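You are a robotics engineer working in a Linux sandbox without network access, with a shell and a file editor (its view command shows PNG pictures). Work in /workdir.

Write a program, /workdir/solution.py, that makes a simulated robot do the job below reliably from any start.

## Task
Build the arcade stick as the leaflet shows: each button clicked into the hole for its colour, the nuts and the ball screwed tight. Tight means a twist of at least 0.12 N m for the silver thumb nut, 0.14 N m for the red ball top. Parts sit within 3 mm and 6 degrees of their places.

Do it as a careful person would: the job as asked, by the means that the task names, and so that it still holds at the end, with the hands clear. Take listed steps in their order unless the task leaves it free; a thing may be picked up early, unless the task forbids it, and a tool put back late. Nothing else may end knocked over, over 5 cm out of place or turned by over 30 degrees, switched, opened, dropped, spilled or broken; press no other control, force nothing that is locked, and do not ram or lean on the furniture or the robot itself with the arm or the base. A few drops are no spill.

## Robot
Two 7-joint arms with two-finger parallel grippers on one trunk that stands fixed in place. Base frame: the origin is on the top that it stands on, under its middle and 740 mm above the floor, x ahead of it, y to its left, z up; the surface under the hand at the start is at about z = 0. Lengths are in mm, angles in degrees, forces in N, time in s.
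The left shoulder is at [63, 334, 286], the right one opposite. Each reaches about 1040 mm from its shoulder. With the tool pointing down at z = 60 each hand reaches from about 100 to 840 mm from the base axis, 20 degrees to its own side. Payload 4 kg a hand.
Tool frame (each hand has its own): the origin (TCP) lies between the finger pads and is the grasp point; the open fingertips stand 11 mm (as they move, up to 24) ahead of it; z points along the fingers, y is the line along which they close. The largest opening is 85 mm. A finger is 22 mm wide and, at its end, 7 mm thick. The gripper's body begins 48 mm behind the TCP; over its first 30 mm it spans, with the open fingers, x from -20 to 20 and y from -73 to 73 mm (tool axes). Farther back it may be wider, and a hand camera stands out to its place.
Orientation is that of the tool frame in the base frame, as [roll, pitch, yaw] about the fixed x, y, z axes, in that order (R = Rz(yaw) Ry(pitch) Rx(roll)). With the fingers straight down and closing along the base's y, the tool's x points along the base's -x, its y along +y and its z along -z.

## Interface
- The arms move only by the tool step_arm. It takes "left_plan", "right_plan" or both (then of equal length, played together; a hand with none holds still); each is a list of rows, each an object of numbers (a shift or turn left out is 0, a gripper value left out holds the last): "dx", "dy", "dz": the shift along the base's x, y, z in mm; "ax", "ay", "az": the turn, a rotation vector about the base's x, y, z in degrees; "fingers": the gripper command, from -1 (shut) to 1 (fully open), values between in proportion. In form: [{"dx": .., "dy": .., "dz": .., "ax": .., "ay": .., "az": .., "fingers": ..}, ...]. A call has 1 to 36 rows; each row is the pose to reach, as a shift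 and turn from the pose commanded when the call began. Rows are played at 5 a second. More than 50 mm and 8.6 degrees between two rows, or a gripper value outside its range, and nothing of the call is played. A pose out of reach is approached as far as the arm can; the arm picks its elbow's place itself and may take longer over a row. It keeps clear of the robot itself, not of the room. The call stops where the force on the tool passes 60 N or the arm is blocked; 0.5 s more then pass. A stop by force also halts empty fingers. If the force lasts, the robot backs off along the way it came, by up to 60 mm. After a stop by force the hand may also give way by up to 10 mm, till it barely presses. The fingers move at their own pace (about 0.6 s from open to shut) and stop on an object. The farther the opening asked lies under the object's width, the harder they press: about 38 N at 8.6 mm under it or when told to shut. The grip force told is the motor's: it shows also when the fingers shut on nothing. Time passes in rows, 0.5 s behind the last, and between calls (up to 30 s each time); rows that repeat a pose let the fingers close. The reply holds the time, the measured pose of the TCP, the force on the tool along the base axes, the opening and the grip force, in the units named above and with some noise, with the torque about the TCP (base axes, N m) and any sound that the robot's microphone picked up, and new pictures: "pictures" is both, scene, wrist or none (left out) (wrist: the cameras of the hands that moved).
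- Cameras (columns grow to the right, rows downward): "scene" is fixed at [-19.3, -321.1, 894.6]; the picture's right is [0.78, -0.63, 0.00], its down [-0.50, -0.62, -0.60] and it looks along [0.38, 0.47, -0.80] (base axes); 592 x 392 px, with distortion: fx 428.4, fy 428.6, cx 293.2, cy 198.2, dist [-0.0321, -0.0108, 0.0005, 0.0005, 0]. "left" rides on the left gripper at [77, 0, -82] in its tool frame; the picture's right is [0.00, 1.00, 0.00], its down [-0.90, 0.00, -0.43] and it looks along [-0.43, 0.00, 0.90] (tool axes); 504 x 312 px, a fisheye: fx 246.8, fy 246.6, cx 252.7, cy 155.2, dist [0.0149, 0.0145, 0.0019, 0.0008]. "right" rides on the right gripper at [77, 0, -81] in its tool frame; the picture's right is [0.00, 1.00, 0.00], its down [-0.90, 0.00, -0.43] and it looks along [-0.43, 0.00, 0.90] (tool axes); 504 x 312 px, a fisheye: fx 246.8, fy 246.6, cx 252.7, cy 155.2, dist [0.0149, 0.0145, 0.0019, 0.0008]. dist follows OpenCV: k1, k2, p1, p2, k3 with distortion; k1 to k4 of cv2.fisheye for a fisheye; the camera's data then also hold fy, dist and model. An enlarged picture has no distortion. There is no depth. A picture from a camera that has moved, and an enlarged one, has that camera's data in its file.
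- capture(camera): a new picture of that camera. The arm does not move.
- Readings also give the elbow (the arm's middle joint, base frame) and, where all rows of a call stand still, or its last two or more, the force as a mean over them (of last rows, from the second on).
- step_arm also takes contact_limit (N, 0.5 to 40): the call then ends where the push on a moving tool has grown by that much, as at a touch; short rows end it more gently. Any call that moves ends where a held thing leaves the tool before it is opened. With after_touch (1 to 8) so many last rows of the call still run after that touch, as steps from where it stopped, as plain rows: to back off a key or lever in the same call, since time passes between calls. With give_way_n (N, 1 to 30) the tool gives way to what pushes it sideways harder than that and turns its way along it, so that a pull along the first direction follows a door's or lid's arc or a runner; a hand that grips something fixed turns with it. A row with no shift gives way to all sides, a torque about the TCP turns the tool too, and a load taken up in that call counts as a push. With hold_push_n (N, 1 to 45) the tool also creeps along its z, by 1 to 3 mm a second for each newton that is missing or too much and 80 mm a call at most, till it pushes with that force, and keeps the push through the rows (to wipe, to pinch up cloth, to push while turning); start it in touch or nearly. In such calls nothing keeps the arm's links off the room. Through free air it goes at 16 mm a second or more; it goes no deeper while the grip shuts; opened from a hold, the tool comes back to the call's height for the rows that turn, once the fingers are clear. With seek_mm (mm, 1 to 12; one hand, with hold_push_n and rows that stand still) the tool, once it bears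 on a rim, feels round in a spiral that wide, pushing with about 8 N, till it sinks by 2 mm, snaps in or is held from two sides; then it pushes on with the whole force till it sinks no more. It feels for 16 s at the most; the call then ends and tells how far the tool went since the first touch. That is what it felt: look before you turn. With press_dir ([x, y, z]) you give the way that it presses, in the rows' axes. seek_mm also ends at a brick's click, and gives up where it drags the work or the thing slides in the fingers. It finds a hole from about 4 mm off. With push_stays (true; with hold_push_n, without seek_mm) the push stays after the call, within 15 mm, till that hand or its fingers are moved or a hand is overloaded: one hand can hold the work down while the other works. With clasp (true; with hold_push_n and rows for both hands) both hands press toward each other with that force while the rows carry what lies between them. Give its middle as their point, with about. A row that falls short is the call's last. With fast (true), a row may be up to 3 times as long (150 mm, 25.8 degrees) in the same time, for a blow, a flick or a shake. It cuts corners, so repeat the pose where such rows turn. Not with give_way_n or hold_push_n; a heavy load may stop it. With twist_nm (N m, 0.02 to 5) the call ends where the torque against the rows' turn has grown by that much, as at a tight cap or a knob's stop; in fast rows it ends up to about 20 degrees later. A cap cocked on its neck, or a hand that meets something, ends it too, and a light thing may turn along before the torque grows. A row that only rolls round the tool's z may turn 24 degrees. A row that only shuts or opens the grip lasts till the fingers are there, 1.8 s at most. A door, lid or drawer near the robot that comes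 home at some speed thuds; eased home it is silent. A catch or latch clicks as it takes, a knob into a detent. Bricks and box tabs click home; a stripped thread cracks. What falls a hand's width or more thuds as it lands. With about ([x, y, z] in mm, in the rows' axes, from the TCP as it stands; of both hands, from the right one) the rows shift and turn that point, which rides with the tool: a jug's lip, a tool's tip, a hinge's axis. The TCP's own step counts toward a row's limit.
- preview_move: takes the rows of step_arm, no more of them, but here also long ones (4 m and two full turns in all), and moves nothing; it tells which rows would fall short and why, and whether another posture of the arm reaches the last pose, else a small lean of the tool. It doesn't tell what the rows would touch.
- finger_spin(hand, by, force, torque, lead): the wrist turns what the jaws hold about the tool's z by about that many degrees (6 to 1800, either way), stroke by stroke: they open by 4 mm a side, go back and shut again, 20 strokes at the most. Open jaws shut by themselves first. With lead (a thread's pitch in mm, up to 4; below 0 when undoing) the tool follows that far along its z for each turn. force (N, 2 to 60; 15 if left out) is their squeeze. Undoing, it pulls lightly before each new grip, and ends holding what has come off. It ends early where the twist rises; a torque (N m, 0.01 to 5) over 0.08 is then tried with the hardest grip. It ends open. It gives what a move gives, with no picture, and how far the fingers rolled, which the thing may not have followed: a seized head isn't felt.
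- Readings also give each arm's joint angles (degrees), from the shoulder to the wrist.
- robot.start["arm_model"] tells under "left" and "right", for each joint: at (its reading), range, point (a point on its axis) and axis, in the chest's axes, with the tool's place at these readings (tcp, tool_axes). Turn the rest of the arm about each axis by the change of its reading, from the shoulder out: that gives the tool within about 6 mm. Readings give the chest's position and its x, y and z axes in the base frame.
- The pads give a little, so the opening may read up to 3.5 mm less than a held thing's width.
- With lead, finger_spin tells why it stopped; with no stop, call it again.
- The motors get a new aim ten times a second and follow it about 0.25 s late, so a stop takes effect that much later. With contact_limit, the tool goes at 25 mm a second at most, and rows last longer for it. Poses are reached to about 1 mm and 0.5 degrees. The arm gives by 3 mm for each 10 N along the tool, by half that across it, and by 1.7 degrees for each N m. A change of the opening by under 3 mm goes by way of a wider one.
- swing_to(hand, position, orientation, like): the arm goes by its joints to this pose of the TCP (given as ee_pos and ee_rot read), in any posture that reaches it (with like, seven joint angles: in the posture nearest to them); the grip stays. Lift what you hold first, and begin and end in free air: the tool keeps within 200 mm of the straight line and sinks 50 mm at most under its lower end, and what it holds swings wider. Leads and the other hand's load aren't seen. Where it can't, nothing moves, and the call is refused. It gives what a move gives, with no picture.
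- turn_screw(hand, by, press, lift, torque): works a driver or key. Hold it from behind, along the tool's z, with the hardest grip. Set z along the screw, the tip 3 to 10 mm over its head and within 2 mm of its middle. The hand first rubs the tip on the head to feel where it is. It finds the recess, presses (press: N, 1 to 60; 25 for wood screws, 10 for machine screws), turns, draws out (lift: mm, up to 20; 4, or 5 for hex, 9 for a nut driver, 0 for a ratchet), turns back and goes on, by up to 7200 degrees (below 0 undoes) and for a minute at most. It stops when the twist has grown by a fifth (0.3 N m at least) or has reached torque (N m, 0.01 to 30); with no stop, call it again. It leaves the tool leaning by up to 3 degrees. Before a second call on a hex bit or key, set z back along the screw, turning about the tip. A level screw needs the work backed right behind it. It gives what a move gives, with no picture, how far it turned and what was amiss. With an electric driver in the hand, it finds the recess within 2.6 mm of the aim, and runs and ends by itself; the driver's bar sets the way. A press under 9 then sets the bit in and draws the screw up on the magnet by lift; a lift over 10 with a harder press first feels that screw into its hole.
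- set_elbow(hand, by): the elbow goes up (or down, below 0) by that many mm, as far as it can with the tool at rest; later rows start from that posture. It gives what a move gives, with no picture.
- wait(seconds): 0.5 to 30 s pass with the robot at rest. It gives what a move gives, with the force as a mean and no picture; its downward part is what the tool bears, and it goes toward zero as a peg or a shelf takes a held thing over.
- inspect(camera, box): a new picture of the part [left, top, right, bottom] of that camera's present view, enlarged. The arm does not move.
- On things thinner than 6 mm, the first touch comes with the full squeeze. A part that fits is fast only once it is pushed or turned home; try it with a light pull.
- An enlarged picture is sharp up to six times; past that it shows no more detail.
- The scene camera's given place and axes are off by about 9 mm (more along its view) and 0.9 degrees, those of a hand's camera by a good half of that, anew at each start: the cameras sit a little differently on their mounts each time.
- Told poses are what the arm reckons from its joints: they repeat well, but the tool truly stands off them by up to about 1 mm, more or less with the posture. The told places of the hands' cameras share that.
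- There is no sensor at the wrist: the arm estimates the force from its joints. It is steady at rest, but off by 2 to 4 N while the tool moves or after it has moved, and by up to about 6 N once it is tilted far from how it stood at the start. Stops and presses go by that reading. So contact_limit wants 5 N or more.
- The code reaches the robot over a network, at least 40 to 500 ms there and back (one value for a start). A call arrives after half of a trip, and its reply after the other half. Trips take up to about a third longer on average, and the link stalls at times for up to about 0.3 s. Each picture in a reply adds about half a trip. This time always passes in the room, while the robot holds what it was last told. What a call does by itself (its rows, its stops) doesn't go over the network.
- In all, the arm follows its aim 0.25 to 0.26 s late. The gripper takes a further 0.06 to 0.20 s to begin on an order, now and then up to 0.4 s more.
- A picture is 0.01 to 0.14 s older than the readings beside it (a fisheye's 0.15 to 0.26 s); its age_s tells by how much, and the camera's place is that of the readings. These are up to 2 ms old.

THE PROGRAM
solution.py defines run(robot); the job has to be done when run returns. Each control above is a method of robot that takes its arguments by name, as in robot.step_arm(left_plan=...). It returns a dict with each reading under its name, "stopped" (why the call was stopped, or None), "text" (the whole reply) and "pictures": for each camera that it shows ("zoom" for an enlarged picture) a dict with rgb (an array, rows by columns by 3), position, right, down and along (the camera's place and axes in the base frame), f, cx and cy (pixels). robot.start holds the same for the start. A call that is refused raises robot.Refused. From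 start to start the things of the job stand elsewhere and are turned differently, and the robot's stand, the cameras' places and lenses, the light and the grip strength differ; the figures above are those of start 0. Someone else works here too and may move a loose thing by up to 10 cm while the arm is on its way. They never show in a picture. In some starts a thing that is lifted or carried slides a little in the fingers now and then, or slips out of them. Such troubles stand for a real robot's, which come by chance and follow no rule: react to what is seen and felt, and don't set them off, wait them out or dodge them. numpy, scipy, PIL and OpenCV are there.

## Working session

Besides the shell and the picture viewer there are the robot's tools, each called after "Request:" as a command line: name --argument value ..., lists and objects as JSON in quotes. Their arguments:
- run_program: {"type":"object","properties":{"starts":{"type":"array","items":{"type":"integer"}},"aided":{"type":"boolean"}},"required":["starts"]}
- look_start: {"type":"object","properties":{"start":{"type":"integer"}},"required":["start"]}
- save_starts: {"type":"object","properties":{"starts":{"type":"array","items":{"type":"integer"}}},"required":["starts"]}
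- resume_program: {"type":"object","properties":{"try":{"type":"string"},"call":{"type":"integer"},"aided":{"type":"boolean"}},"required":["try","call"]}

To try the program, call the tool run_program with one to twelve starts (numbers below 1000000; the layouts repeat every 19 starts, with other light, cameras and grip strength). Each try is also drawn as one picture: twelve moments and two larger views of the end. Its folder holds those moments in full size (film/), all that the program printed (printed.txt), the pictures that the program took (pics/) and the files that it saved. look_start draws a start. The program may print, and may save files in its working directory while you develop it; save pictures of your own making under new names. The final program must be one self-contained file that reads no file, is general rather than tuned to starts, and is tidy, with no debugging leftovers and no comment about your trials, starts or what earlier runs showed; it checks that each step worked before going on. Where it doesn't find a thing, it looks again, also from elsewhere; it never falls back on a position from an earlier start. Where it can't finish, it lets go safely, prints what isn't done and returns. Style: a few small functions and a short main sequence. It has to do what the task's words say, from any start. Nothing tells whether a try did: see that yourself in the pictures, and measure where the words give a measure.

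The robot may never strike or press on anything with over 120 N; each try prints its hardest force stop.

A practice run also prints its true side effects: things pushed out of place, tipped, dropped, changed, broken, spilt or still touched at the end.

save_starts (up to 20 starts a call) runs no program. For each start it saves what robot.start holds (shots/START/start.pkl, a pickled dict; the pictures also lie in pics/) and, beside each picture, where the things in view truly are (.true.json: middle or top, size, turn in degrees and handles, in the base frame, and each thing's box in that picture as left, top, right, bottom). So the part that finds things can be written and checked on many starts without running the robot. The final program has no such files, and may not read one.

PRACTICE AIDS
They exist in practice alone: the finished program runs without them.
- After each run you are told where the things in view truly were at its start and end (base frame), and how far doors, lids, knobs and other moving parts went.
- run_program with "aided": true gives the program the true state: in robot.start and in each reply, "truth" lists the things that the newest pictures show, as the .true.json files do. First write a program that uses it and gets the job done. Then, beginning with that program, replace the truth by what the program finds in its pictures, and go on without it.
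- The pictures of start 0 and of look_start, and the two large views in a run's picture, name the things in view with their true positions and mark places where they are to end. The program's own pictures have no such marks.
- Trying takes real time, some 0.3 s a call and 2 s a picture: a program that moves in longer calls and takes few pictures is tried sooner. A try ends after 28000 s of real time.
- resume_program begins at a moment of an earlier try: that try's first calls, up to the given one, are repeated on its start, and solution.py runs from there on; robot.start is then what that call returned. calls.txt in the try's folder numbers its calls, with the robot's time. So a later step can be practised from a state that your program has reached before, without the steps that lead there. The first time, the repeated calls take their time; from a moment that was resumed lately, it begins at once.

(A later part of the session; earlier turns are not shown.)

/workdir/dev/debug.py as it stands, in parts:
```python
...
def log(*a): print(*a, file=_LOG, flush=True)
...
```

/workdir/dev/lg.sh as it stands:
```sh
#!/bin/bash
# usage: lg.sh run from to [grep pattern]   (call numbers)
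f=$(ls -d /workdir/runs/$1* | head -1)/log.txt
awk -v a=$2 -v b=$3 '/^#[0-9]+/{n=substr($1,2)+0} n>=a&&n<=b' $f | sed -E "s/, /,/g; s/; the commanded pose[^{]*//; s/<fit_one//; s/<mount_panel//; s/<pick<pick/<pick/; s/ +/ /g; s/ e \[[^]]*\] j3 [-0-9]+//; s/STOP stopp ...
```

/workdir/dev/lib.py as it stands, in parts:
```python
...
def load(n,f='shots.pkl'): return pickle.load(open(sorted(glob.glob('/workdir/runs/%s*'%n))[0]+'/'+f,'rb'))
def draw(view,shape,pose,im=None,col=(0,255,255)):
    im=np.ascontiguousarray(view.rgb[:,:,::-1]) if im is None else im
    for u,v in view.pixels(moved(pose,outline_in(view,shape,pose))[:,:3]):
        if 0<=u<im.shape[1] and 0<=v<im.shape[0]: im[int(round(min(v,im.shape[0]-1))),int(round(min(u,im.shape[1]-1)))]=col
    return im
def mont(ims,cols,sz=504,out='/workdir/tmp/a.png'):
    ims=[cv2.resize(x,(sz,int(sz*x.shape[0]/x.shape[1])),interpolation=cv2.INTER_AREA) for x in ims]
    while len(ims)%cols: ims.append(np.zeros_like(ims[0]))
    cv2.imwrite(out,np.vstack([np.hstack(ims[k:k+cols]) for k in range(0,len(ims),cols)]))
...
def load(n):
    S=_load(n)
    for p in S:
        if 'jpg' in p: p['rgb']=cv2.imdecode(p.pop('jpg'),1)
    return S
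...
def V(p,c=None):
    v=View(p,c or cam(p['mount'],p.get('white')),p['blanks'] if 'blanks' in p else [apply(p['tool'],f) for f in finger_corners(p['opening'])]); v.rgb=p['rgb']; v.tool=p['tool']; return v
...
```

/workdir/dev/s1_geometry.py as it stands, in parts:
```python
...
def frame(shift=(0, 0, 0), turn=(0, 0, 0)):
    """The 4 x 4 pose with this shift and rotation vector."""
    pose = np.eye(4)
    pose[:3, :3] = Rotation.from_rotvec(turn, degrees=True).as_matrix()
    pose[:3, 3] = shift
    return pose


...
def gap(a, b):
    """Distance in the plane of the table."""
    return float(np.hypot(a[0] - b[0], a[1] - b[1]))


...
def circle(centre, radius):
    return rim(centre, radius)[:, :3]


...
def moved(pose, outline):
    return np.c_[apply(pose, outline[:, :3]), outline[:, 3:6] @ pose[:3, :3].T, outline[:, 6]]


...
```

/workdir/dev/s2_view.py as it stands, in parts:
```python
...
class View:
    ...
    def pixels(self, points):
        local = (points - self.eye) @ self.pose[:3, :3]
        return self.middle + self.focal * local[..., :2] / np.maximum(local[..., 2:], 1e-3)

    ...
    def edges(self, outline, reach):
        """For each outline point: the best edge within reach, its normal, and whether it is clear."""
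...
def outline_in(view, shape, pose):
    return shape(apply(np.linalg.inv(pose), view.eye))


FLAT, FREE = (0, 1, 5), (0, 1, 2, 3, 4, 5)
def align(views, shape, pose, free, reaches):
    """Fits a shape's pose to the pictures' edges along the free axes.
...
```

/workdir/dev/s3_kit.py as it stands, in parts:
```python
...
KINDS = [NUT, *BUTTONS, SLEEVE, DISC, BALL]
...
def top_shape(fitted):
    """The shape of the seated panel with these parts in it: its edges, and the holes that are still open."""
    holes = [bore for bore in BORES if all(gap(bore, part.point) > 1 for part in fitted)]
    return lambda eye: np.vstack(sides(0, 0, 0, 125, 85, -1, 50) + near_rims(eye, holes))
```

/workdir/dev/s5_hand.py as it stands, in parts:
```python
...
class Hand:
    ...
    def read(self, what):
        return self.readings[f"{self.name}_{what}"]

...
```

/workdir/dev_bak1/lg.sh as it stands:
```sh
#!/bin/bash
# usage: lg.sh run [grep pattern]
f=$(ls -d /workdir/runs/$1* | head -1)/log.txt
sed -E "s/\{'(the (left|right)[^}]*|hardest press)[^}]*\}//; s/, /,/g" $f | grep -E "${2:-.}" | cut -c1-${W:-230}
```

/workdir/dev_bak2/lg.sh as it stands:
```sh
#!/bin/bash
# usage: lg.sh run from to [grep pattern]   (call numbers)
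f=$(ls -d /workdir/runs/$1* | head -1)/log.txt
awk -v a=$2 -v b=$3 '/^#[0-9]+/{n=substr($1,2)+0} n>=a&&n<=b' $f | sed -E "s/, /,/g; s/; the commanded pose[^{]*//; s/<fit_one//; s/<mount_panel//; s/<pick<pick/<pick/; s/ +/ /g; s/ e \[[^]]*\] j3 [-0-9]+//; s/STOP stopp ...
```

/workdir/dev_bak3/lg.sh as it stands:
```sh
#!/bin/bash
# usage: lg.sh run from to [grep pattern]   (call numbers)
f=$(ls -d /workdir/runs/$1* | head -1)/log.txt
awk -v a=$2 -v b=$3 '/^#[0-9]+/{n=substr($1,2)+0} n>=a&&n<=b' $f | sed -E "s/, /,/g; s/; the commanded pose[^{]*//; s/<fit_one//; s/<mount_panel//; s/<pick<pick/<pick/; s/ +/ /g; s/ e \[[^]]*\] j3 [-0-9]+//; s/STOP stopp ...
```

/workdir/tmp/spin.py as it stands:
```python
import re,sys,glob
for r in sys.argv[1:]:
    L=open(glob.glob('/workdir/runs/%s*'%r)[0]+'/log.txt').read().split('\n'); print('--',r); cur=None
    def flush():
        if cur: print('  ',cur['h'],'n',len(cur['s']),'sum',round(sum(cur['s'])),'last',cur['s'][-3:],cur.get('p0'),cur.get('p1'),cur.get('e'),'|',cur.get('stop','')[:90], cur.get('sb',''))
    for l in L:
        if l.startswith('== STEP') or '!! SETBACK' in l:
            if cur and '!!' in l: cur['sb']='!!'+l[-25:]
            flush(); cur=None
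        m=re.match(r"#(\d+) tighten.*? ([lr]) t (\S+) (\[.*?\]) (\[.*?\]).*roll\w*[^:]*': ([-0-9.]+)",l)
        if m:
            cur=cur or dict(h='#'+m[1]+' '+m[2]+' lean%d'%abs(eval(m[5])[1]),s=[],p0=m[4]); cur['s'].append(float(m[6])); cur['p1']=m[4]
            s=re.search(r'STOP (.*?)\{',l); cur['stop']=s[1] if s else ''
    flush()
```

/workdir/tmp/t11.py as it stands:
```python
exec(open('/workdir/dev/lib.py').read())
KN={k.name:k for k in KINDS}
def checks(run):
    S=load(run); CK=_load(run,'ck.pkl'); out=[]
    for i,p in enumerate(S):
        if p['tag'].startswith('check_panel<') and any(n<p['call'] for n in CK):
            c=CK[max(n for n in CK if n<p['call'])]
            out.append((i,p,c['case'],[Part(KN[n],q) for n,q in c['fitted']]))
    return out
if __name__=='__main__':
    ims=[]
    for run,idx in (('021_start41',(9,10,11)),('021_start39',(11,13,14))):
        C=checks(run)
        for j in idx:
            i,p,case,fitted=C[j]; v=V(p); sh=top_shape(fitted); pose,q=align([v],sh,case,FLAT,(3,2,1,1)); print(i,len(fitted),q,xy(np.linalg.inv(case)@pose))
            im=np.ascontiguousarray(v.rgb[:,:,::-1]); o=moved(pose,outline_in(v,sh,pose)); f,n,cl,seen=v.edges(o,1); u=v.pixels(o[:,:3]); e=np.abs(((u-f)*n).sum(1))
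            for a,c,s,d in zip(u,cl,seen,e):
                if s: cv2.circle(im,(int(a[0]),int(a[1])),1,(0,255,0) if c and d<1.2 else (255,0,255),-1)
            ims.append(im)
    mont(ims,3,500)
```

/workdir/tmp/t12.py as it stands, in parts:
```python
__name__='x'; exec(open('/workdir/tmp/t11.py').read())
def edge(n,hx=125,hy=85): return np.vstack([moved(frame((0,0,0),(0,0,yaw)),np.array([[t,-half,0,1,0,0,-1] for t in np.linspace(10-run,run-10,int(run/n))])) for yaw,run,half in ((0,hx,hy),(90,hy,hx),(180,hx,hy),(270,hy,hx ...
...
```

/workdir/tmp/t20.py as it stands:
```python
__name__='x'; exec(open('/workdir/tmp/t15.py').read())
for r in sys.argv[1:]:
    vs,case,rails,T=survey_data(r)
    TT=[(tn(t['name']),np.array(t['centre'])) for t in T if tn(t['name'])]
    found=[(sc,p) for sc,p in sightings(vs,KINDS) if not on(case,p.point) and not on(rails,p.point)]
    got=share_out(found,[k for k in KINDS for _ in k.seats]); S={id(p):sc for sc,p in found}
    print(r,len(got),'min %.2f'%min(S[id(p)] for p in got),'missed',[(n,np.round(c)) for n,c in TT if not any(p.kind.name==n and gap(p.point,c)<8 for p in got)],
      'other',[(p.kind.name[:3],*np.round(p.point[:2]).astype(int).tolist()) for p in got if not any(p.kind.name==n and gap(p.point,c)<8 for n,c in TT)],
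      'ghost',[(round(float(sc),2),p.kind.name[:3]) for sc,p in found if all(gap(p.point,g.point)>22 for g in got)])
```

```bash
cd /workdir; for s in 57 61 62 66 67 68 69 71 72 73 74 75; do echo $s $(grep -E "^#[0-9]+ grip<pick" runs/022_start$s/log.txt | sed -E 's/.* ([lr]) t .* w ([0-9.]+) ([0-9.]+) .*/\1:\3/' | head -6 | tr '\n' ' '); done; python3 tmp/spin.py 022_start{61,66,67,68,73,74} | cut -c1-60;  W=230 dev/lg.sh 022_start57 196 210
```

```text
57 l:25.3 r:25.8 r:26.0 r:25.5 l:25.0 l:25.2
61 l:25.1 r:25.6 r:26.1 r:25.7 l:25.6 r:25.7
62 l:23.7 r:23.7 l:24.2 l:23.3 l:23.8
66 l:33.4 r:34.1 r:33.7 r:33.8 r:34.4 l:33.6
67 l:38.0 r:37.9 r:37.4 l:37.9 l:37.7 r:37.6
68 l:40.0 r:41.1 r:29.4 r:40.8 r:40.8 r:40.7
69 l:24.7 r:24.8 r:24.8 l:20.2 l:25.1
71 l:25.2 r:25.6 r:26.1 r:26.1 r:26.3 l:25.3
72 l:23.3 r:23.7 l:23.9 l:23.8 l:19.8 l:24.2
73 l:29.6 r:30.0 r:29.6 r:29.4 l:29.8 r:29.7
74 l:36.0 r:37.0 r:37.0 r:36.8 l:36.9 l:36.6
75 l:26.6 r:26.7 r:26.7 r:26.8 r:26.9 r:26.9
-- 022_start61
   #178 r lean0 n 4 sum 2192 last [720.0, 720.0, 32.0] [250.
   #195 r lean0 n 4 sum 2326 last [720.0, 720.0, 166.0] [392
   #216 r lean0 n 2 sum 561 last [435.0, 126.0] [392.8, 254.
   #229 r lean0 n 37 sum 2177 last [60.0, 60.0, 17.0] [251.2
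   #313 r lean0 n 4 sum 2202 last [720.0, 720.0, 42.0] [392.
   #334 r lean0 n 1 sum 601 last [601.0] [391.0, 31.3, 80.5]
   #773 r lean0 n 3 sum 2122 last [720.0, 720.0, 682.0] [313
-- 022_start66
   #166 r lean0 n 4 sum 2182 last [720.0, 720.0, 22.0] [201.
   #183 r lean0 n 4 sum 2171 last [720.0, 720.0, 11.0] [343.
   #204 l lean0 n 37 sum 2211 last [60.0, 60.0, 51.0] [200.9
   #287 l lean0 n 4 sum 2171 last [720.0, 720.0, 11.0] [342.
   #701 r lean0 n 3 sum 2120 last [720.0, 720.0, 680.0] [264
-- 022_start67
   #176 r lean10 n 37 sum 2181 last [60.0, 60.0, 21.0] [158.
   #259 r lean0 n 4 sum 2181 last [720.0, 720.0, 21.0] [296.
   #276 r lean0 n 4 sum 2171 last [720.0, 720.0, 11.0] [154.
   #293 r lean0 n 4 sum 2187 last [720.0, 720.0, 27.0] [295.
   #707 r lean0 n 36 sum 2133 last [60.0, 60.0, 33.0] [217.9
-- 022_start68
   #189 r lean0 n 4 sum 2171 last [720.0, 720.0, 11.0] [250.
   #206 r lean0 n 4 sum 2182 last [720.0, 720.0, 22.0] [392.
   #223 r lean0 n 37 sum 2202 last [60.0, 60.0, 42.0] [250.7
   #306 r lean0 n 4 sum 2172 last [720.0, 720.0, 12.0] [392.
   #716 r lean0 n 4 sum 2162 last [720.0, 720.0, 2.0] [314.7
-- 022_start73
   #174 r lean0 n 4 sum 2172 last [720.0, 720.0, 12.0] [250.
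   #191 r lean0 n 4 sum 2172 last [720.0, 720.0, 12.0] [392.
   #208 r lean0 n 37 sum 2203 last [60.0, 60.0, 43.0] [250.1
   #292 r lean0 n 4 sum 2198 last [720.0, 720.0, 38.0] [391.
   #705 r lean0 n 3 sum 2122 last [720.0, 720.0, 682.0] [313
-- 022_start74
   #207 r lean0 n 4 sum 2181 last [720.0, 720.0, 21.0] [204.
   #224 r lean0 n 4 sum 2190 last [720.0, 720.0, 30.0] [346.
   #245 l lean0 n 37 sum 2187 last [60.0, 60.0, 27.0] [197.1
   #328 l lean0 n 4 sum 2187 last [720.0, 720.0, 27.0] [337.
#196 swing<stand_ready<call_up l t 392.5 [359.8,200.2,379.7] [-179.8,0.0,126.9] F [-0.4,-0.6,0.0] w 85.0 0.0 j7 -150 
#197 swing<call_up<travel l t 395.4 [476.0,271.1,721.0] [153.5,37.7,133.1] F [-0.4,0.8,0.2] w 85.0 0.1 j7 -151 
#198 swing<stand_ready<call_up r t 398.3 [359.7,-199.4,380.2] [-179.9,-0.2,23.7] F [-0.3,0.1,2.0] w 85.0 0.1 j7 0 
#199 swing<travel<approach r t 404.8 [200.5,253.5,170.1] [179.8,-0.2,-28.2] F [1.4,-1.6,1.8] w 85.0 0.1 j7 -104 
#201 shot 54 check_panel<visit<tighten
 align check_panel<visit [271.29 143.08 52. -0. -0. -90.05] q0.94 d[-1.32 0.16 0.02]
#202 descend<tighten r t 408.5 [199.9,253.5,101.7] [-179.9,0.3,1.0] F [1.2,-0.6,-0.3] w 29.7 0.0 j7 -78 
#203 descend<tighten r t 410.3 [200.3,254.2,79.7] [-179.8,0.3,1.4] F [1.4,0.3,1.2] w 29.7 0.0 j7 -78 
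#204 tighten r t 416.9 [200.6,254.6,79.4] [-179.9,0.4,-58.9] F [-0.1,0.0,1.2] w 29.0 0.1 j7 -128 {'fingers rolled': 60.0,'strokes': 1}
#205 tighten r t 419.1 [200.5,253.5,79.7] [-180.0,-0.2,1.6] F [0.2,0.2,0.4] w 29.0 0.1 j7 -76 
#206 tighten r t 425.5 [200.5,254.7,79.5] [-180.0,-0.1,-58.5] F [0.9,-0.2,-0.6] w 29.0 0.1 j7 -128 {'fingers rolled': 60.0,'strokes': 1}
#207 tighten r t 427.8 [200.7,253.8,79.4] [-180.0,0.0,1.5] F [1.3,0.2,-0.4] w 29.0 0.0 j7 -76 
#208 tighten r t 434.2 [200.5,254.3,79.2] [-179.7,0.2,-58.2] F [-1.4,-0.1,-0.4] w 29.0 0.0 j7 -127 {'fingers rolled': 60.0,'strokes': 1}
#209 tighten r t 436.5 [200.6,253.4,79.0] [-179.9,-0.1,1.6] F [0.7,0.9,-0.3] w 29.0 0.1 j7 -76 
#210 tighten r t 442.9 [200.5,254.5,79.6] [-179.8,-0.1,-58.7] F [-0.8,-0.4,1.8] w 29.0 0.1 j7 -127 {'fingers rolled': 60.0,'strokes': 1}
```

```bash
cd /workdir; grep -E "^#(23[2-9]|24[0-4]|29[0-9]|30[0-2]) " runs/022_start72/log.txt | sed -E 's/^(#[0-9]+) (\S+).* e (\[.*\]) j3 (\S+) j7 (\S+).*/\1 \2 \3 \4 \5/' | tr '\n' ';'; echo; echo; W=260 dev/lg.sh 022_start69 0 999 'STEP|PICK|SETBACK|STOCK|lower|grip<pick|is_seated<fit \[|align check_load|pinpoint identify<confirm thumb|heard' | head -70
```

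```text
#232 shot 58 check_panel<visit<tighten;#233 descend<tighten [217, 305, 675] 12 81;#234 descend<tighten [240, 301, 665] 12 80;#235 tighten [241, 360, 664] -12 115;#236 tighten [241, 319, 665] 4 70;#237 tighten [245, 371, 662] -17 109;#238 tighten [240, 337, 666] -2 64;#239 tighten [245, 381, 660] -21 106;#240 tighten [241, 343, 665] -5 59;#241 tighten [245, 389, 659] -23 104;#242 tighten [242, 352, 665] -9 58;#243 tighten [246, 390, 658] -24 104;#244 tighten [242, 353, 665] -9 58;#290 tighten [243, 367, 663] -14 53;#291 tighten [248, 405, 655] -29 100;#292 tighten [242, 367, 663] -14 53;#293 tighten [247, 409, 655] -30 102;#294 tighten [244, 364, 663] -14 52;#295 tighten [250, 405, 654] -29 100;#296 tighten [241, 368, 664] -14 53;#297 tighten [242, 375, 663] -18 63;#298 rise<tighten [226, 378, 669] -21 66;#299 rise<tighten [159, 377, 692] -29 81;#300 grip<rise<tighten [159, 378, 692] -29 81;#301 shot 59 check_panel<is_seated<tighten;#302 shot 60 is_seated<tighten;

#49 grip<pick_panel l t 138.7 [346.8,382.0,31.3] [-179.9,0.0,-38.6] F [-0.4,1.8,3.3] w 44.9 24.7 j7 63 
 STOCK 18 thu(515,128,0) thu(510,275,0) thu(506,216,0) bla(467,191,0) bla(453,242,0) bla(477,62,0) bla(471,119,0) red(248,-115,0) red(114,-10,0) yel(438,-104,0) yel(308,-61,0) gre(645,-157,0) gre(198,123,0) blu(369,-47,0) blu(437,-16,0) sle(510,176,0) dus(515,
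== STEP 77 fit ('thumb nut',array([-111., -71.]))
== PICK thumb nut [515. 128. 0.] right 0
 pinpoint identify<confirm thumb nut [514.81 130.39 0. ] s1.06
#84 grip<pick r t 218.7 [509.5,130.7,27.6] [-179.9,12.2,-179.7] F [-0.2,0.4,0.5] w 19.6 24.8 j7 121 
 align check_load<insert [254.61 260.77 143.48 56.64] q0.52 d[-1.38 2.08]
#91 descend<lower<insert r t 228.7 [259.2,256.4,98.0] [-179.8,12.1,-123.4] F [-0.1,0.2,1.9] w 19.6 24.5 j7 160 
#92 lower<insert<fit r t 230.8 [259.5,257.2,88.8] [-179.8,12.0,-123.4] F [-0.3,0.1,1.7] w 19.6 24.9 j7 160 STOP touch
#93 press<lower<insert r t 232.0 [259.6,257.2,88.6] [-179.8,12.4,-123.5] F [-0.4,-1.3,9.1] w 19.6 24.6 j7 160 
#94 press<lower<insert r t 239.8 [254.6,257.3,82.7] [-179.2,12.4,-123.8] F [-0.4,-0.7,1.5] w 19.1 24.7 j7 157 STOP it sank and bears again,or is held from two sides{'the right tool went since the first touch': [-5.1,-0.3,-5.9]}
 lower insert<fit thumb nut True off [-4.04 0.39 -0.13]
 search_near is_seated<fit [257.48 263.72 54. -91.01] s0.73
== STEP 100 fit ('thumb nut',array([-111., 71.]))
== PICK thumb nut [506. 216.5 0. ] right 0
 pinpoint identify<confirm thumb nut [508.21 219.3 0. ] s1.05
#107 grip<pick r t 259.4 [508.5,219.1,25.4] [-179.9,0.0,155.8] F [0.7,1.4,1.7] w 20.0 24.8 j7 105 
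 align check_load<insert [399.09 260.92 144.3 29.8 ] q0.51 d[-0.63 1.87]
#114 descend<lower<insert r t 270.2 [402.2,259.7,96.1] [-179.9,0.0,-149.8] F [0.0,0.1,-0.3] w 20.0 25.1 j7 150 
#115 lower<insert<fit r t 272.4 [401.8,260.5,87.3] [-179.9,-0.1,-149.8] F [-0.3,1.0,1.5] w 20.0 25.2 j7 150 STOP touch
#116 press<lower<insert r t 273.7 [401.9,260.7,87.2] [179.8,0.3,-149.8] F [-1.2,-0.1,8.6] w 20.0 25.0 j7 150 
#117 press<lower<insert r t 290.7 [391.8,258.9,84.8] [179.9,0.9,-151.5] F [0.9,-2.1,9.4] w 19.1 24.9 j7 146 {'the right tool went since the first touch': [-10.2,-1.9,-2.4]}
#118 press<lower<insert r t 296.9 [388.6,253.4,76.0] [179.9,-0.4,-151.5] F [-1.9,2.7,0.8] w 19.1 25.1 j7 146 STOP it sank and bears again,or is held from two sides{'the right tool went since the first touch': [-3.2,-5.3,-8.3]}
 lower insert<fit thumb nut True off [-12.9 -6.63 -5.7 ]
 search_near is_seated<fit [398.56 262.3 52. -90.59] s0.33
!! SETBACK fit the thumb nut is not in its place
 search_near is_seated<fit [398.26 262.51 52. -90.59] s0.31
 STOCK 16 thu(510,275,0) bla(467,191,0) bla(453,242,0) bla(477,62,0) bla(471,119,0) red(248,-115,0) red(114,-10,0) yel(438,-104,0) yel(308,-61,0) gre(645,-157,0) gre(198,123,0) blu(369,-47,0) blu(437,-16,0) sle(510,176,0) dus(515,-46,14) bal(515,-97,6)
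== PICK thumb nut [510.5 275. 0. ] left 1
 pinpoint identify<confirm thumb nut [511. 275.63 0. ] s1.03
#147 grip<pick l t 346.4 [507.3,279.1,26.9] [179.9,12.2,143.0] F [1.4,0.0,1.2] w 0.0 20.2 j7 -124 
!! SETBACK pick<pick<fetch the fingers did not close on a thumb nut
 search_near is_seated<fit [399.23 261.04 54. -90.01] s0.28
 STOCK 16 bla(467,191,0) bla(453,242,0) bla(477,62,0) bla(471,119,0) red(248,-115,0) red(114,-10,0) yel(438,-104,0) yel(308,-61,0) gre(645,-157,0) gre(198,123,0) blu(369,-47,0) blu(437,-16,0) sle(510,176,0) dus(515,-46,14) bal(515,-97,6) thu(521,363,0)
== PICK thumb nut [521. 363.5 0. ] left 2
 pinpoint identify<confirm thumb nut [521.34 363.55 0. ] s1.04
#169 grip<pick l t 374.0 [516.3,364.1,26.9] [179.9,12.0,171.2] F [-0.5,0.3,1.6] w 20.0 25.1 j7 -141 
#172 swing<travel<approach l t 378.6 [395.7,263.2,170.2] [179.8,12.3,153.6] F [0.6,0.4,0.4] w 0.0 20.1 j7 -155 {'heard': 'thud'}
!! SETBACK swing<travel<approach the left hand lost what it held
 search_near is_seated<fit [399.01 261.18 55. -90.03] s0.30
 STOCK 15 bla(467,191,0) bla(453,242,0) bla(477,62,0) bla(471,119,0) red(248,-115,0) red(114,-10,0) yel(438,-104,0) yel(308,-61,0) gre(645,-157,0) gre(198,123,0) blu(369,-47,0) blu(437,-16,0) sle(510,176,0) dus(515,-46,14) bal(515,-97,6)
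 STOCK 16 bla(467,191,0) bla(453,242,0) bla(477,62,0) bla(471,119,0) red(248,-115,0) red(114,-10,0) yel(438,-104,0) yel(308,-61,0) gre(645,-157,0) gre(198,123,0) blu(369,-47,0) blu(437,-16,0) sle(510,176,0) dus(515,-46,14) bal(515,-97,6) thu(536,251,0)
== PICK thumb nut [536. 251. 0.] left 3
 pinpoint identify<confirm thumb nut [536.67 250.92 0. ] s0.40
!! SETBACK confirm<pick the thumb nut is not where it was
 search_near is_seated<fit [399.14 262.73 52. -90.01] s0.28
 STOCK 15 bla(467,191,0) bla(453,242,0) bla(477,62,0) bla(471,119,0) red(248,-115,0) red(114,-10,0) yel(438,-104,0) yel(308,-61,0) gre(645,-157,0) gre(198,123,0) blu(369,-47,0) blu(437,-16,0) sle(510,176,0) dus(515,-46,14) bal(515,-97,6)
 STOCK 15 bla(467,191,0) bla(453,242,0) bla(477,62,0) bla(471,119,0) red(248,-115,0) red(114,-10,0) yel(438,-104,0) yel(308,-61,0) gre(645,-157,0) gre(198,123,0) blu(369,-47,0) blu(437,-16,0) sle(510,176,0) dus(515,-46,14) bal(515,-97,6)
!! SETBACK fetch<fit no thumb nut is to be seen within reach
```

```bash
cd /workdir; W=220 dev/lg.sh 022_start57 0 200 'STEP|PICK|SETBACK|grip<pick|align check_load|heard' | head -40; W=200 dev/lg.sh 022_start69 169 173; for s in 57 61 62 66 67 68 69 71 72 73 74 75; do echo $s $(grep -E "align check_load" runs/022_start$s/log.txt | sed -E 's/.*q([0-9.]+) d\[ *(\S+) +([-0-9.]+) *\]/\1(\2,\3)/' | sed -E 's/([0-9]\.[0-9])[0-9]/\1/g' | tr '\n' ' '); done
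```

```text
#51 grip<pick_panel l t 138.6 [326.5,374.5,30.7] [-179.8,0.0,-37.1] F [0.9,1.3,1.9] w 44.8 25.3 j7 60 
== STEP 79 fit ('thumb nut',array([-111., -71.]))
== PICK thumb nut [419. 137. 0.] right 0
#86 grip<pick r t 216.6 [418.6,139.2,26.2] [179.8,-0.3,157.5] F [-0.7,-0.9,0.2] w 19.6 25.8 j7 106 
 align check_load<insert [199.46 254.31 144.5 61.5 ] q0.40 d[0.41 0.88]
== STEP 101 fit ('thumb nut',array([-111., 71.]))
== PICK thumb nut [444.5 254. 0. ] right 0
#108 grip<pick r t 248.4 [444.5,256.2,25.1] [179.9,0.3,-168.3] F [0.9,-1.1,2.0] w 19.6 26.0 j7 135 
 align check_load<insert [341.17 254.69 145.6 49.2 ] q0.51 d[-0.11 0.52]
== STEP 122 fit ('thumb nut',array([111.,-71.]))
== PICK thumb nut [438.5 65. 0. ] right 0
#129 grip<pick r t 278.5 [438.4,65.1,25.6] [-179.9,0.0,-163.6] F [0.0,0.9,2.1] w 19.9 25.5 j7 150 
 align check_load<insert [ 201. 33.14 144.4 -0. -0. -111.2 ] q0.42 d[-0.2 -0.03]
== STEP 143 fit ('thumb nut',array([111., 71.]))
== PICK thumb nut [488. 390.5 0. ] left 0
#155 grip<pick l t 329.1 [488.5,393.1,25.9] [179.9,0.0,3.5] F [0.7,0.7,0.9] w 19.9 25.0 j7 20 
#158 swing<travel<approach l t 339.0 [438.4,303.0,169.2] [-179.7,0.0,109.5] F [0.7,-0.3,1.3] w 0.0 21.0 j7 -111 STOP the held thing left the tool{'heard': 'thud','stopped (left hand)': 'the held thing left the tool; the 
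!! SETBACK swing<travel<approach the left hand lost what it held
== PICK thumb nut [479. 402.5 0. ] left 1
#178 grip<pick l t 364.1 [479.8,404.8,25.6] [179.9,0.0,143.6] F [0.6,0.9,0.0] w 19.6 25.2 j7 -115 
 align check_load<insert [340.95 31.45 144.3 -76.4 ] q0.51 d[-1.31 -0.71]
== STEP 195 tighten ('thumb nut',array([-111., -71.]))
#169 grip<pick l t 374.0 [516.3,364.1,26.9] [179.9,12.0,171.2] F [-0.5,0.3,1.6] w 20.0 25.1 j7 -141 
#170 rise<pick l t 375.3 [517.0,363.9,42.4] [179.9,12.0,171.1] F [-0.7,0.0,0.1] w 20.0 25.1 j7 -141 
#171 rise<pick l t 376.9 [516.6,363.8,170.4] [179.9,12.0,171.1] F [-0.1,-0.6,0.0] w 19.1 24.4 j7 -150 
#172 swing<travel<approach l t 378.6 [395.7,263.2,170.2] [179.8,12.3,153.6] F [0.6,0.4,0.4] w 0.0 20.1 j7 -155 {'heard': 'thud'}
!! SETBACK swing<travel<approach the left hand lost what it held
#173 grip<release<free_hands l t 380.3 [396.0,263.2,169.8] [179.9,12.2,153.6] F [0.3,0.4,1.0] w 85.1 0.0 j7 -155 
57 0.4(0.4,0.8) 0.5(-0.1,0.5) 0.4(-0.2,-0.0) 0.5(-1.3,-0.7)
61 0.5(-1.4,2.3) 0.5(-1.1,0.8) 0.5(-0.1,1.4) 0.5(0.9,-0.8) 0.4(-0.4,0.4) 0.3(0.3,0.6) 0.6(-1.0,0.6) 0.6(-1.0,0.5) 0.5(-0.1,0.7) 0.5(0.3,1.8) 0.6(-0.2,1.4) 0.5(-1.1,2.2) 0.5(1.3,1.5) 0.5(-0.7,0.3) 0.4(0.4,1.1) 0.5(-0.7,0.9) 0.5(-0.2,1.1) 0.6(-0.9,1.1) 0.7(-1.4,1.2) 0.7(-1.1,2.3)
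62 0.4(0.2,-0.2) 0.5(0.1,0.1) 0.4(-0.2,-0.3) 0.5(-0.7,1.6)
66 0.4(-1.6,0.5) 0.4(-0.8,-0.1) 0.2(-1.6,-0.8) 0.3(-0.0,-1.3) 0.6(-0.2,-0.2) 0.3(-0.5,-0.0) 0.5(-0.5,-0.2) 0.6(-1.0,-0.2) 0.5(-0.1,0.1) 0.5(0.0,-0.6) 0.6(0.,0.1) 0.6(-1.5,-0.3) 0.4(-0.6,-0.2) 0.4(0.5,1.8) 0.5(-0.3,1.1) 0.6(-1.1,-0.0) 0.8(-0.6,-0.8) 0.8(-0.9,-1.0) 0.9(-0.1,-0.6)
67 0.4(-0.7,-0.1) 0.5(-1.0,-0.8) 0.4(-0.8,0.3) 0.5(-0.6,1.1) 0.5(0.3,0.3) 0.6(0.0,-0.0) 0.6(1.4,0.1) 0.5(-1.6,0.8) 0.6(0.2,0.7) 0.5(-0.6,0.1) 0.5(1.8,0.5) 0.6(0.3,0.4) 0.6(0.2,1.0) 0.6(0.4,0.6) 0.6(-0.4,0.9) 0.4(0.4,-0.1) 0.7(-0.6,-0.1) 0.8(-0.4,-0.5) 1.0(0.7,-0.2)
68 0.6(0.4,0.5) 0.4(0.2,0.6) 0.4(-0.8,0.0) 0.4(-0.6,0.8) 0.5(0.1,-0.2) 0.6(0.3,0.4) 0.5(-0.4,0.6) 0.5(-0.5,1.0) 0.5(-0.4,0.5) 0.6(-0.2,0.2) 0.6(-0.7,-0.4) 0.5(0.3,-0.5) 0.4(0.2,0.5) 0.5(0.5,0.8) 0.5(-0.0,0.9) 0.5(-0.4,0.1) 0.7(0.5,-0.0) 0.5(-1.8,-0.5) 0.5(-0.5,0.1)
69 0.5(-1.3,2.0) 0.5(-0.6,1.8)
71 0.4(-1.5,-0.9) 0.4(-0.4,-0.8) 0.3(-0.9,-1.0) 0.4(0.2,-0.1) 0.5(-0.6,0.2) 0.4(-0.7,0.7) 0.5(-0.2,0.5) 0.6(0.5,0.3) 0.6(1.4,-0.1) 0.6(-0.7,-0.1) 0.4(0.6,0.4) 0.5(0.4,0.3) 0.5(0.2,0.4) 0.6(-0.0,-0.1) 0.5(-2.4,-0.1) 0.4(-0.3,0.6) 0.7(0.9,-0.5) 0.6(-2.1,-0.9) 1.0(-0.1,-0.7)
72 0.4(-1.5,-0.2) 0.3(0.2,-0.3) 0.4(-1.0,0.6) 0.5(1.3,1.7) 0.5(-0.2,0.2) 0.6(0.7,0.9) 0.5(1.0,0.4) 0.6(1.2,0.5) 0.6(-0.6,0.4) 0.4(0.1,0.8) 0.5(0.4,0.6) 0.6(-0.3,0.2) 0.4(0.2,1.4) 0.4(0.0,1.4) 0.5(0.4,1.0) 0.4(-0.2,1.5) 0.7(-0.1,-0.0) 0.8(0.6,-0.3) 0.8(0.3,-0.6)
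73 0.5(-0.8,0.9) 0.4(-0.9,-0.3) 0.5(0.6,0.2) 0.3(0.3,0.1) 0.6(-0.3,-0.1) 0.4(0.1,0.9) 0.6(-0.4,0.0) 0.5(-0.1,-0.0) 0.6(-2.3,0.0) 0.5(-0.3,-0.1) 0.5(-0.2,-0.0) 0.5(-0.4,1.3) 0.5(-0.2,-0.) 0.4(-1.3,0.5) 0.6(-0.1,0.7) 0.5(0.1,0.2) 0.8(0.5,0.1) 0.5(0.8,0.3) 0.8(-0.6,0.8)
74 0.3(0.3,0.0) 0.5(1.0,0.9) 0.4(-1.6,2.0) 0.2(0.0,3.4) 0.4(-0.4,1.6) 0.5(0.5,1.2) 0.3(1.1,0.5) 0.6(-0.9,1.3) 0.5(0.2,0.5)
75 0.5(-1.2,-0.9) 0.4(0.0,-0.9) 0.4(1.5,-0.2) 0.6(0.5,-0.4) 0.6(-0.2,-1.1) 0.6(-0.6,-1.5) 0.6(0.5,-1.6) 0.6(1.0,0.4) 0.6(-0.1,-1.5) 0.5(-0.9,0.8) 0.5(-0.5,-0.4) 0.6(0.2,-1.1) 0.6(0.2,-1.0) 0.4(-0.1,0.1) 0.5(0.7,-0.3) 0.5(-1.0,-0.1) 0.5(0.,-1.5) 0.6(-1.1,-1.4) 1.0(0.0,-0.9)
```

```bash
cd /workdir; cat > tmp/t24.py <<'E'
exec(open('/workdir/dev/lib.py').read())
import re
KN={k.name:k for k in KINDS}
def loads(r):
    S=load(r); L=open(glob.glob('/workdir/runs/%s*'%r)[0]+'/log.txt').read().split('\n'); out=[]
    for l in L:
        m=re.match(r'== PICK (.*?) \[',l)
        if m: kind=KN[m[1]]
        m=re.match(r'#\d+ shot (\d+) check_load',l)
        if m: i=int(m[1])
        m=re.search(r'align check_load\S* \[(.*?)\] q(\S+) d\[(.*?)\]',l)
        if m:
            a=np.array(m[1].split(),float); d=np.array(m[3].split(),float); pose=frame(a[:3],a[3:]); out.append((kind,S[i],pose,pose@frame((-d[0],-d[1],0))))
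    return out
if __name__=='__main__':
    ims=[]
    for r,idx in (('022_start69',(0,1)),('022_start61',(0,11,19)),('022_start74',(3,)),('022_start71',(14,)),('022_start73',(8,))):
        A=loads(r)
        for i in idx:
            kind,p,pose,held=A[i]; v=V(p); im=draw(v,kind.shape,pose); im=draw(v,kind.shape,held,im,(255,0,255)); ims.append(cv2.dilate(im,np.ones((2,2)))[60:-60,60:-60])
    mont(ims,4,330)
E
python3 tmp/t24.py
```

```text
(no output)
```

View /workdir/tmp/a.png

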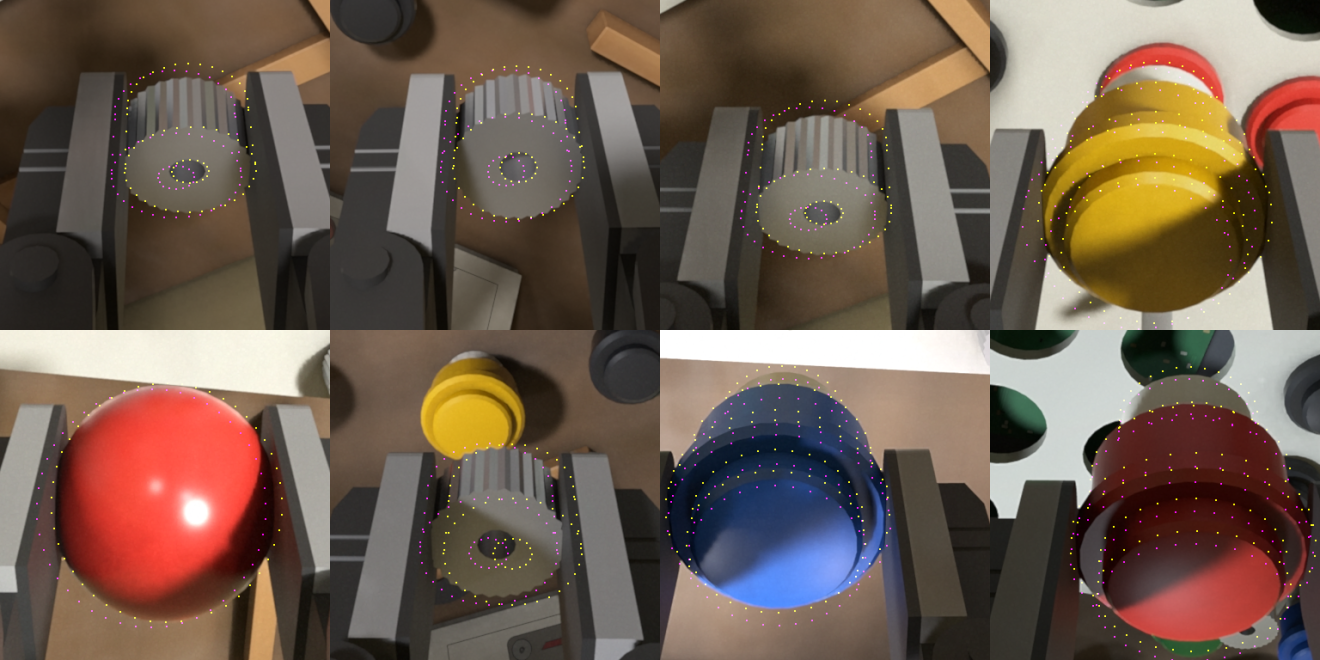

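```bash
cd /workdir; W=200 dev/lg.sh 022_start57 150 196 'shot.*(confirm|check_load|is_seated)|lower|is_seated<fit \[';  W=200 dev/lg.sh 022_start57 79 143 'lower ins|is_seated<fit \['; W=200 dev/lg.sh 022_start69 170 999 'shot.*(confirm)'; python3 - <<'E'
exec(open('/workdir/dev/lib.py').read())
S=load('022_start57'); ims=[]
for i,p in enumerate(S):
    if 150<p['call']<196 and p['tag'].startswith(('confirm','check_load','is_seated')):
        ims.append(p['rgb'][:,:,::-1]); print(i,p['call'],p['tag'],[(t['centre'],{k:v for k,v in t.items() if k not in('name','centre','box')}) for t in p['truth'] if 'nut' in t['name'] and (t['centre'][2]>100 or t['centre'][1]>380 or gap(t['centre'],(342,32))<9)])
S=load('022_start69'); p=[p for p in S if p['tag'].startswith('confirm')][-1]; ims.append(p['rgb'][:,:,::-1]); print([t for t in p['truth'] if 'nut' in t['name']][:2])
mont(ims,4,330)
E
```

```text
#152 shot 42 confirm<pick
#164 shot 44 check_panel<is_seated<fit
#165 shot 45 is_seated<fit
 search_near is_seated<fit [341.99 32.53 52. -90.02] s0.27
#175 shot 49 confirm<pick
#184 shot 50 check_load<insert<fit
#186 descend<lower<insert l t 375.8 [341.8,32.0,96.7] [-180.0,0.3,103.2] F [-0.3,0.5,0.3] w 19.6 25.9 j7 -148 
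#187 lower<insert<fit l t 377.7 [341.8,31.8,87.2] [-180.0,0.3,103.2] F [0.4,0.9,2.3] w 19.6 25.9 j7 -148 STOP touch
#188 press<lower<insert l t 378.9 [342.4,31.2,86.5] [179.9,0.4,103.1] F [0.0,1.1,8.5] w 19.6 25.5 j7 -148 
#189 press<lower<insert l t 384.6 [341.6,33.6,75.7] [179.1,0.4,103.2] F [0.8,1.3,0.4] w 19.2 25.9 j7 -149 STOP it sank and bears again,or is held from two sides{'the left tool went since the first tou
 lower insert<fit thumb nut True off [-0.27 2.65 -6.4 ]
#194 shot 52 check_panel<is_seated<fit
#195 shot 53 is_seated<fit
 search_near is_seated<fit [341.49 32.17 52. -90.07] s0.72
 lower insert<fit thumb nut True off [ 0.45 -0.86 -0.7 ]
 search_near is_seated<fit [199.92 254.22 57. -90.01] s0.82
 lower insert<fit thumb nut True off [ 0.31 0.17 -0.7 ]
 search_near is_seated<fit [342.38 255.05 55. -89.98] s0.83
 lower insert<fit thumb nut True off [ 0.28 0.58 -0.2 ]
 search_near is_seated<fit [200.33 32.72 55. -90.02] s0.72
#221 shot 69 confirm<pick
42 152 confirm<pick<pick [([489.0, 394.0, 7.0], {'size': [20.0, 20.0, 13.0], 'yaw': -120.0, 'tilt': 0, 'foot_top_z': [0.0, 13.0]})]
45 165 is_seated<fit [([481.0, 405.0, 7.0], {'size': [20.0, 20.0, 13.0], 'yaw': 0.0, 'tilt': 180, 'foot_top_z': [0.0, 13.0]})]
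49 175 confirm<pick<pick [([481.0, 405.0, 7.0], {'size': [20.0, 20.0, 13.0], 'yaw': 0.0, 'tilt': 180, 'foot_top_z': [0.0, 13.0]})]
50 184 check_load<insert<fit [([343.0, 30.0, 151.0], {'size': [20.0, 20.0, 13.0], 'yaw': -39.0, 'tilt': 180, 'foot_top_z': [145.0, 158.0]})]
53 195 is_seated<fit [([343.0, 33.0, 59.0], {'size': [20.0, 20.0, 13.0], 'yaw': -33.0, 'tilt': 180, 'foot_top_z': [52.0, 65.0]})]
[{'name': 'silver thumb nut', 'centre': [542.0, 253.0, 9.0], 'size': [20.0, 20.0, 13.0], 'yaw': -85.0, 'tilt': 44, 'foot_top_z': [-4.0, 23.0]}, {'name': 'silver thumb nut', 'centre': [390.0, 255.0, 59.0], 'size': [20.0, 20.0, 13.0], 'yaw': 163.0, 'tilt': 0, 'foot_top_z': [52.0, 65.0]}]
```

View /workdir/tmp/a.png

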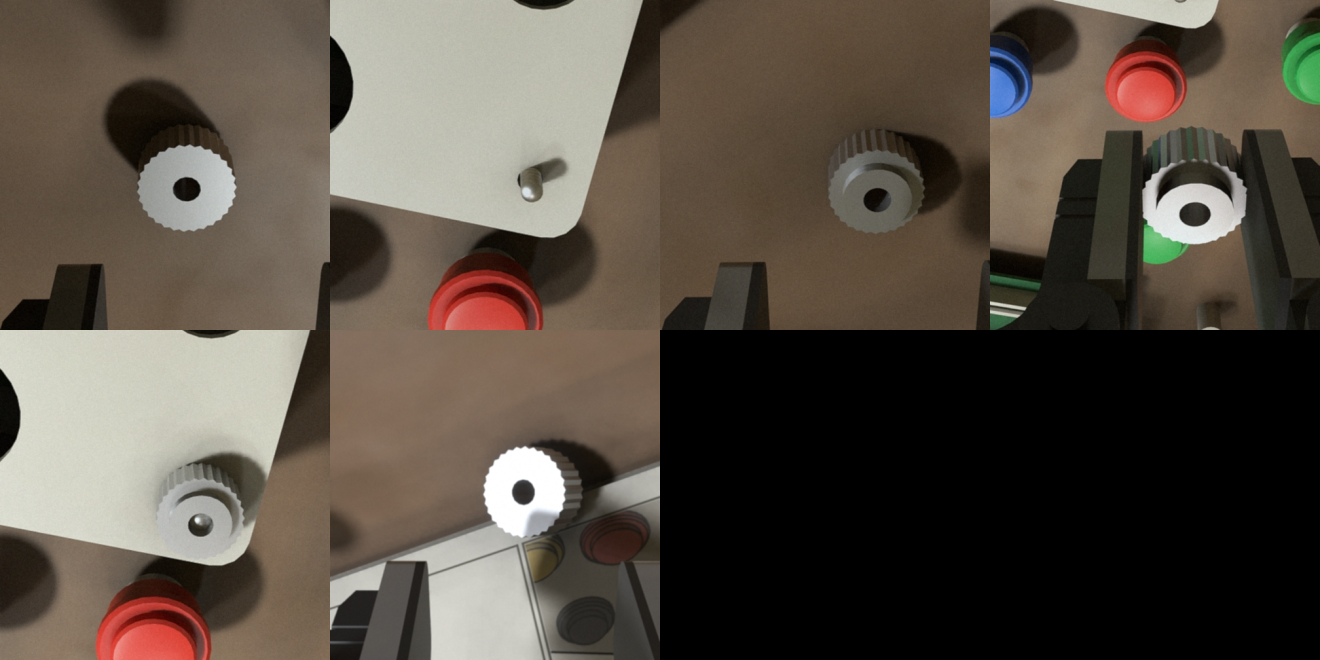

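```bash
cd /workdir; W=170 dev/lg.sh 022_start61 0 999 'SETBACK|check_panel.* q0\.[0-7]|search_near check' | head -20; for s in 57 62 66 67 68 69 71 72 73 74 75; do echo $s $(grep -E "align check_panel" runs/022_start$s/log.txt | sed -E 's/.*q([0-9.]+) d.*/\1/' | sort | head -6 | tr '\n' ' '); done; python3 tmp/t20.py 022_start{57,61,62,66,67,68,69,71,72,73,74,75} | sed -E 's/other .*ghost/ghost/'; W=300 dev/lg.sh 022_start74 0 999 'STOCK' | cut -c1-200 | tail -3
```

```text
 align check_panel<is_seated [320.39 144.01 52. -0. -0. -90.57] q0.78 d[-0.23 0.09 -0.1 ]
 align check_panel<visit [320.6 143.34 52. -0. -0. -90.01] q0.75 d[-0.17 -0.74 -0.27]
 align check_panel<is_seated [320.54 143.77 52. -89.85] q0.54 d[-0.43 -0.06 0.16]
 search_near check_panel<is_seated [320.6 143.34 52. -90.01] s0.94
 align check_panel<is_seated [320.16 143.38 52. -89.92] q0.77 d[-0.04 -0.44 0.09]
!! SETBACK check_panel<is_seated<tighten the case is not where it was
 align check_panel<is_seated [321.94 144.66 52. -0. -0. -90. ] q0.72 d[-0.77 1.9 0.06]
 align check_panel<visit [321.2 144.01 52. -89.99] q0.73 d[ 0.65 -0.73 0.01]
 align check_panel<is_seated [319.95 143.78 52. -0. -0. -90.36] q0.73 d[ 0.22 -1.26 -0.37]
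 align check_panel<is_seated [320.65 142.68 52. -0. -0. -90.58] q0.60 d[ 1.18 0.78 -0.13]
 search_near check_panel<is_seated [319.87 143.87 52. -90.46] s0.95
 align check_panel<is_seated [319.39 142.9 52. -0. -0. -90.5 ] q0.79 d[ 0.97 -0.47 -0.04]
!! SETBACK check_panel<is_seated<tighten the case is not where it was
 align check_panel<is_seated [320.99 143.24 52. -0. -0. -90.67] q0.70 d[ 0.22 0.35 -0.04]
 align check_panel<insert [320.22 143.01 52. -0. -0. -90.62] q0.57 d[ 0.49 -0.08 -0.17]
 search_near check_panel<insert [320.3 143.5 52. -90.46] s0.92
!! SETBACK check_panel<insert<fit the case is not where it was
 align check_panel<visit [320.61 142.88 52. -0. -0. -90.51] q0.76 d[-0.34 1.34 0.1 ]
 align check_panel<insert [320.78 142.66 52. -0. -0. -90.54] q0.75 d[ 0.34 0.15 -0.01]
 align check_panel<is_seated [320.68 142.89 52. -0. -0. -90.53] q0.72 d[-0.23 -0.1 0.01]
57 0.92 0.93 0.93 0.94 0.94 0.95
62 0.09 0.89 0.91 0.93 0.94 0.95
66 0.68 0.71 0.72 0.74 0.75 0.77
67 0.79 0.81 0.83 0.85 0.85 0.87
68 0.75 0.76 0.78 0.80 0.81 0.83
69 0.75 0.76 0.78 0.78 0.79 0.80
71 0.77 0.77 0.80 0.81 0.84 0.84
72 0.06 0.45 0.68 0.71 0.72 0.72
73 0.73 0.73 0.81 0.82 0.84 0.84
74 0.72 0.74 0.74 0.78 0.82 0.84
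75 0.75 0.75 0.78 0.80 0.80 0.83
022_start57 19 min 0.79 missed [] ghost []
022_start61 19 min 0.80 missed [] ghost []
022_start62 19 min 0.76 missed [] ghost []
022_start66 19 min 0.76 missed [] ghost [(0.77, 'bla'), (0.75, 'dus'), (0.72, 'bla'), (0.72, 'dus')]
022_start67 19 min 0.76 missed [] ghost [(0.73, 'bla')]
022_start68 19 min 0.89 missed [] ghost [(0.71, 'bla')]
022_start69 18 min 0.72 missed [('thumb nut', array([647., -97.,   7.]))] ghost []
022_start71 18 min 0.74 missed [('thumb nut', array([ 593., -158.,    7.]))] ghost []
022_start72 19 min 0.77 missed [] ghost []
022_start73 19 min 0.75 missed [] ghost [(0.73, 'bla')]
022_start74 17 min 0.79 missed [('thumb nut', array([ 553., -173.,    7.])), ('red button', array([  50., -182.,   17.]))] ghost []
022_start75 19 min 0.77 missed [] ghost []
 STOCK 9 yel(396,-52,0) yel(120,-17,0) gre(453,23,0) gre(120,96,0) blu(302,-152,0) blu(173,-163,0) sle(164,-91,0) dus(461,-95,14) bal(62,-79,0)
 STOCK 9 yel(396,-52,0) yel(120,-17,0) gre(453,23,0) gre(120,96,0) blu(302,-152,0) blu(173,-163,0) sle(164,-91,0) dus(461,-95,14) bal(62,-79,0)
 STOCK 9 yel(396,-52,0) yel(120,-17,0) gre(453,23,0) gre(120,96,0) blu(302,-152,0) blu(173,-163,0) sle(164,-91,0) dus(461,-95,14) bal(62,-79,0)
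```

```bash
cd /workdir; cat > tmp/t25.py <<'E'
__name__='x'; exec(open('/workdir/tmp/t11.py').read())
ims=[]
for run,n in (('022_start61',3),('022_start66',1),('022_start72',2)):
    R=[]
    for i,p,case,fitted in checks(run):
        v=V(p); sh=top_shape(fitted); pose,q=align([v],sh,case,FLAT,(3,2,1,1))
        if q>0.3: R.append((q,i,v,sh,pose))
        if len(R)>n: R.remove(max(R,key=lambda r:r[0]))
    for q,i,v,sh,pose in R:
        im=np.ascontiguousarray(v.rgb[:,:,::-1]); o=moved(pose,outline_in(v,sh,pose)); f,nn,cl,seen=v.edges(o,1); u=v.pixels(o[:,:3]); e=np.abs(((u-f)*nn).sum(1))
        for a,c,s,d in zip(u,cl,seen,e):
            if s: cv2.circle(im,(int(a[0]),int(a[1])),1,(0,255,0) if c and d<1.2 else (255,0,255) if c else (0,0,255),-1)
        ims.append(im); print(run,i,q,v.focal/np.linalg.norm(pose[:3,3]-v.eye))
mont(ims,3,440)
E
python3 tmp/t25.py
```

```text
022_start61 51 0.4939759036144578 1.5016203573686793
022_start61 61 0.6011904761904762 1.5901012997713495
022_start61 94 0.5748987854251012 1.5902124406314124
022_start66 141 0.6524822695035462 1.4415304513640173
022_start72 150 0.4172661870503597 1.492656780036052
022_start72 153 0.5882352941176471 1.6343767109408602
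```

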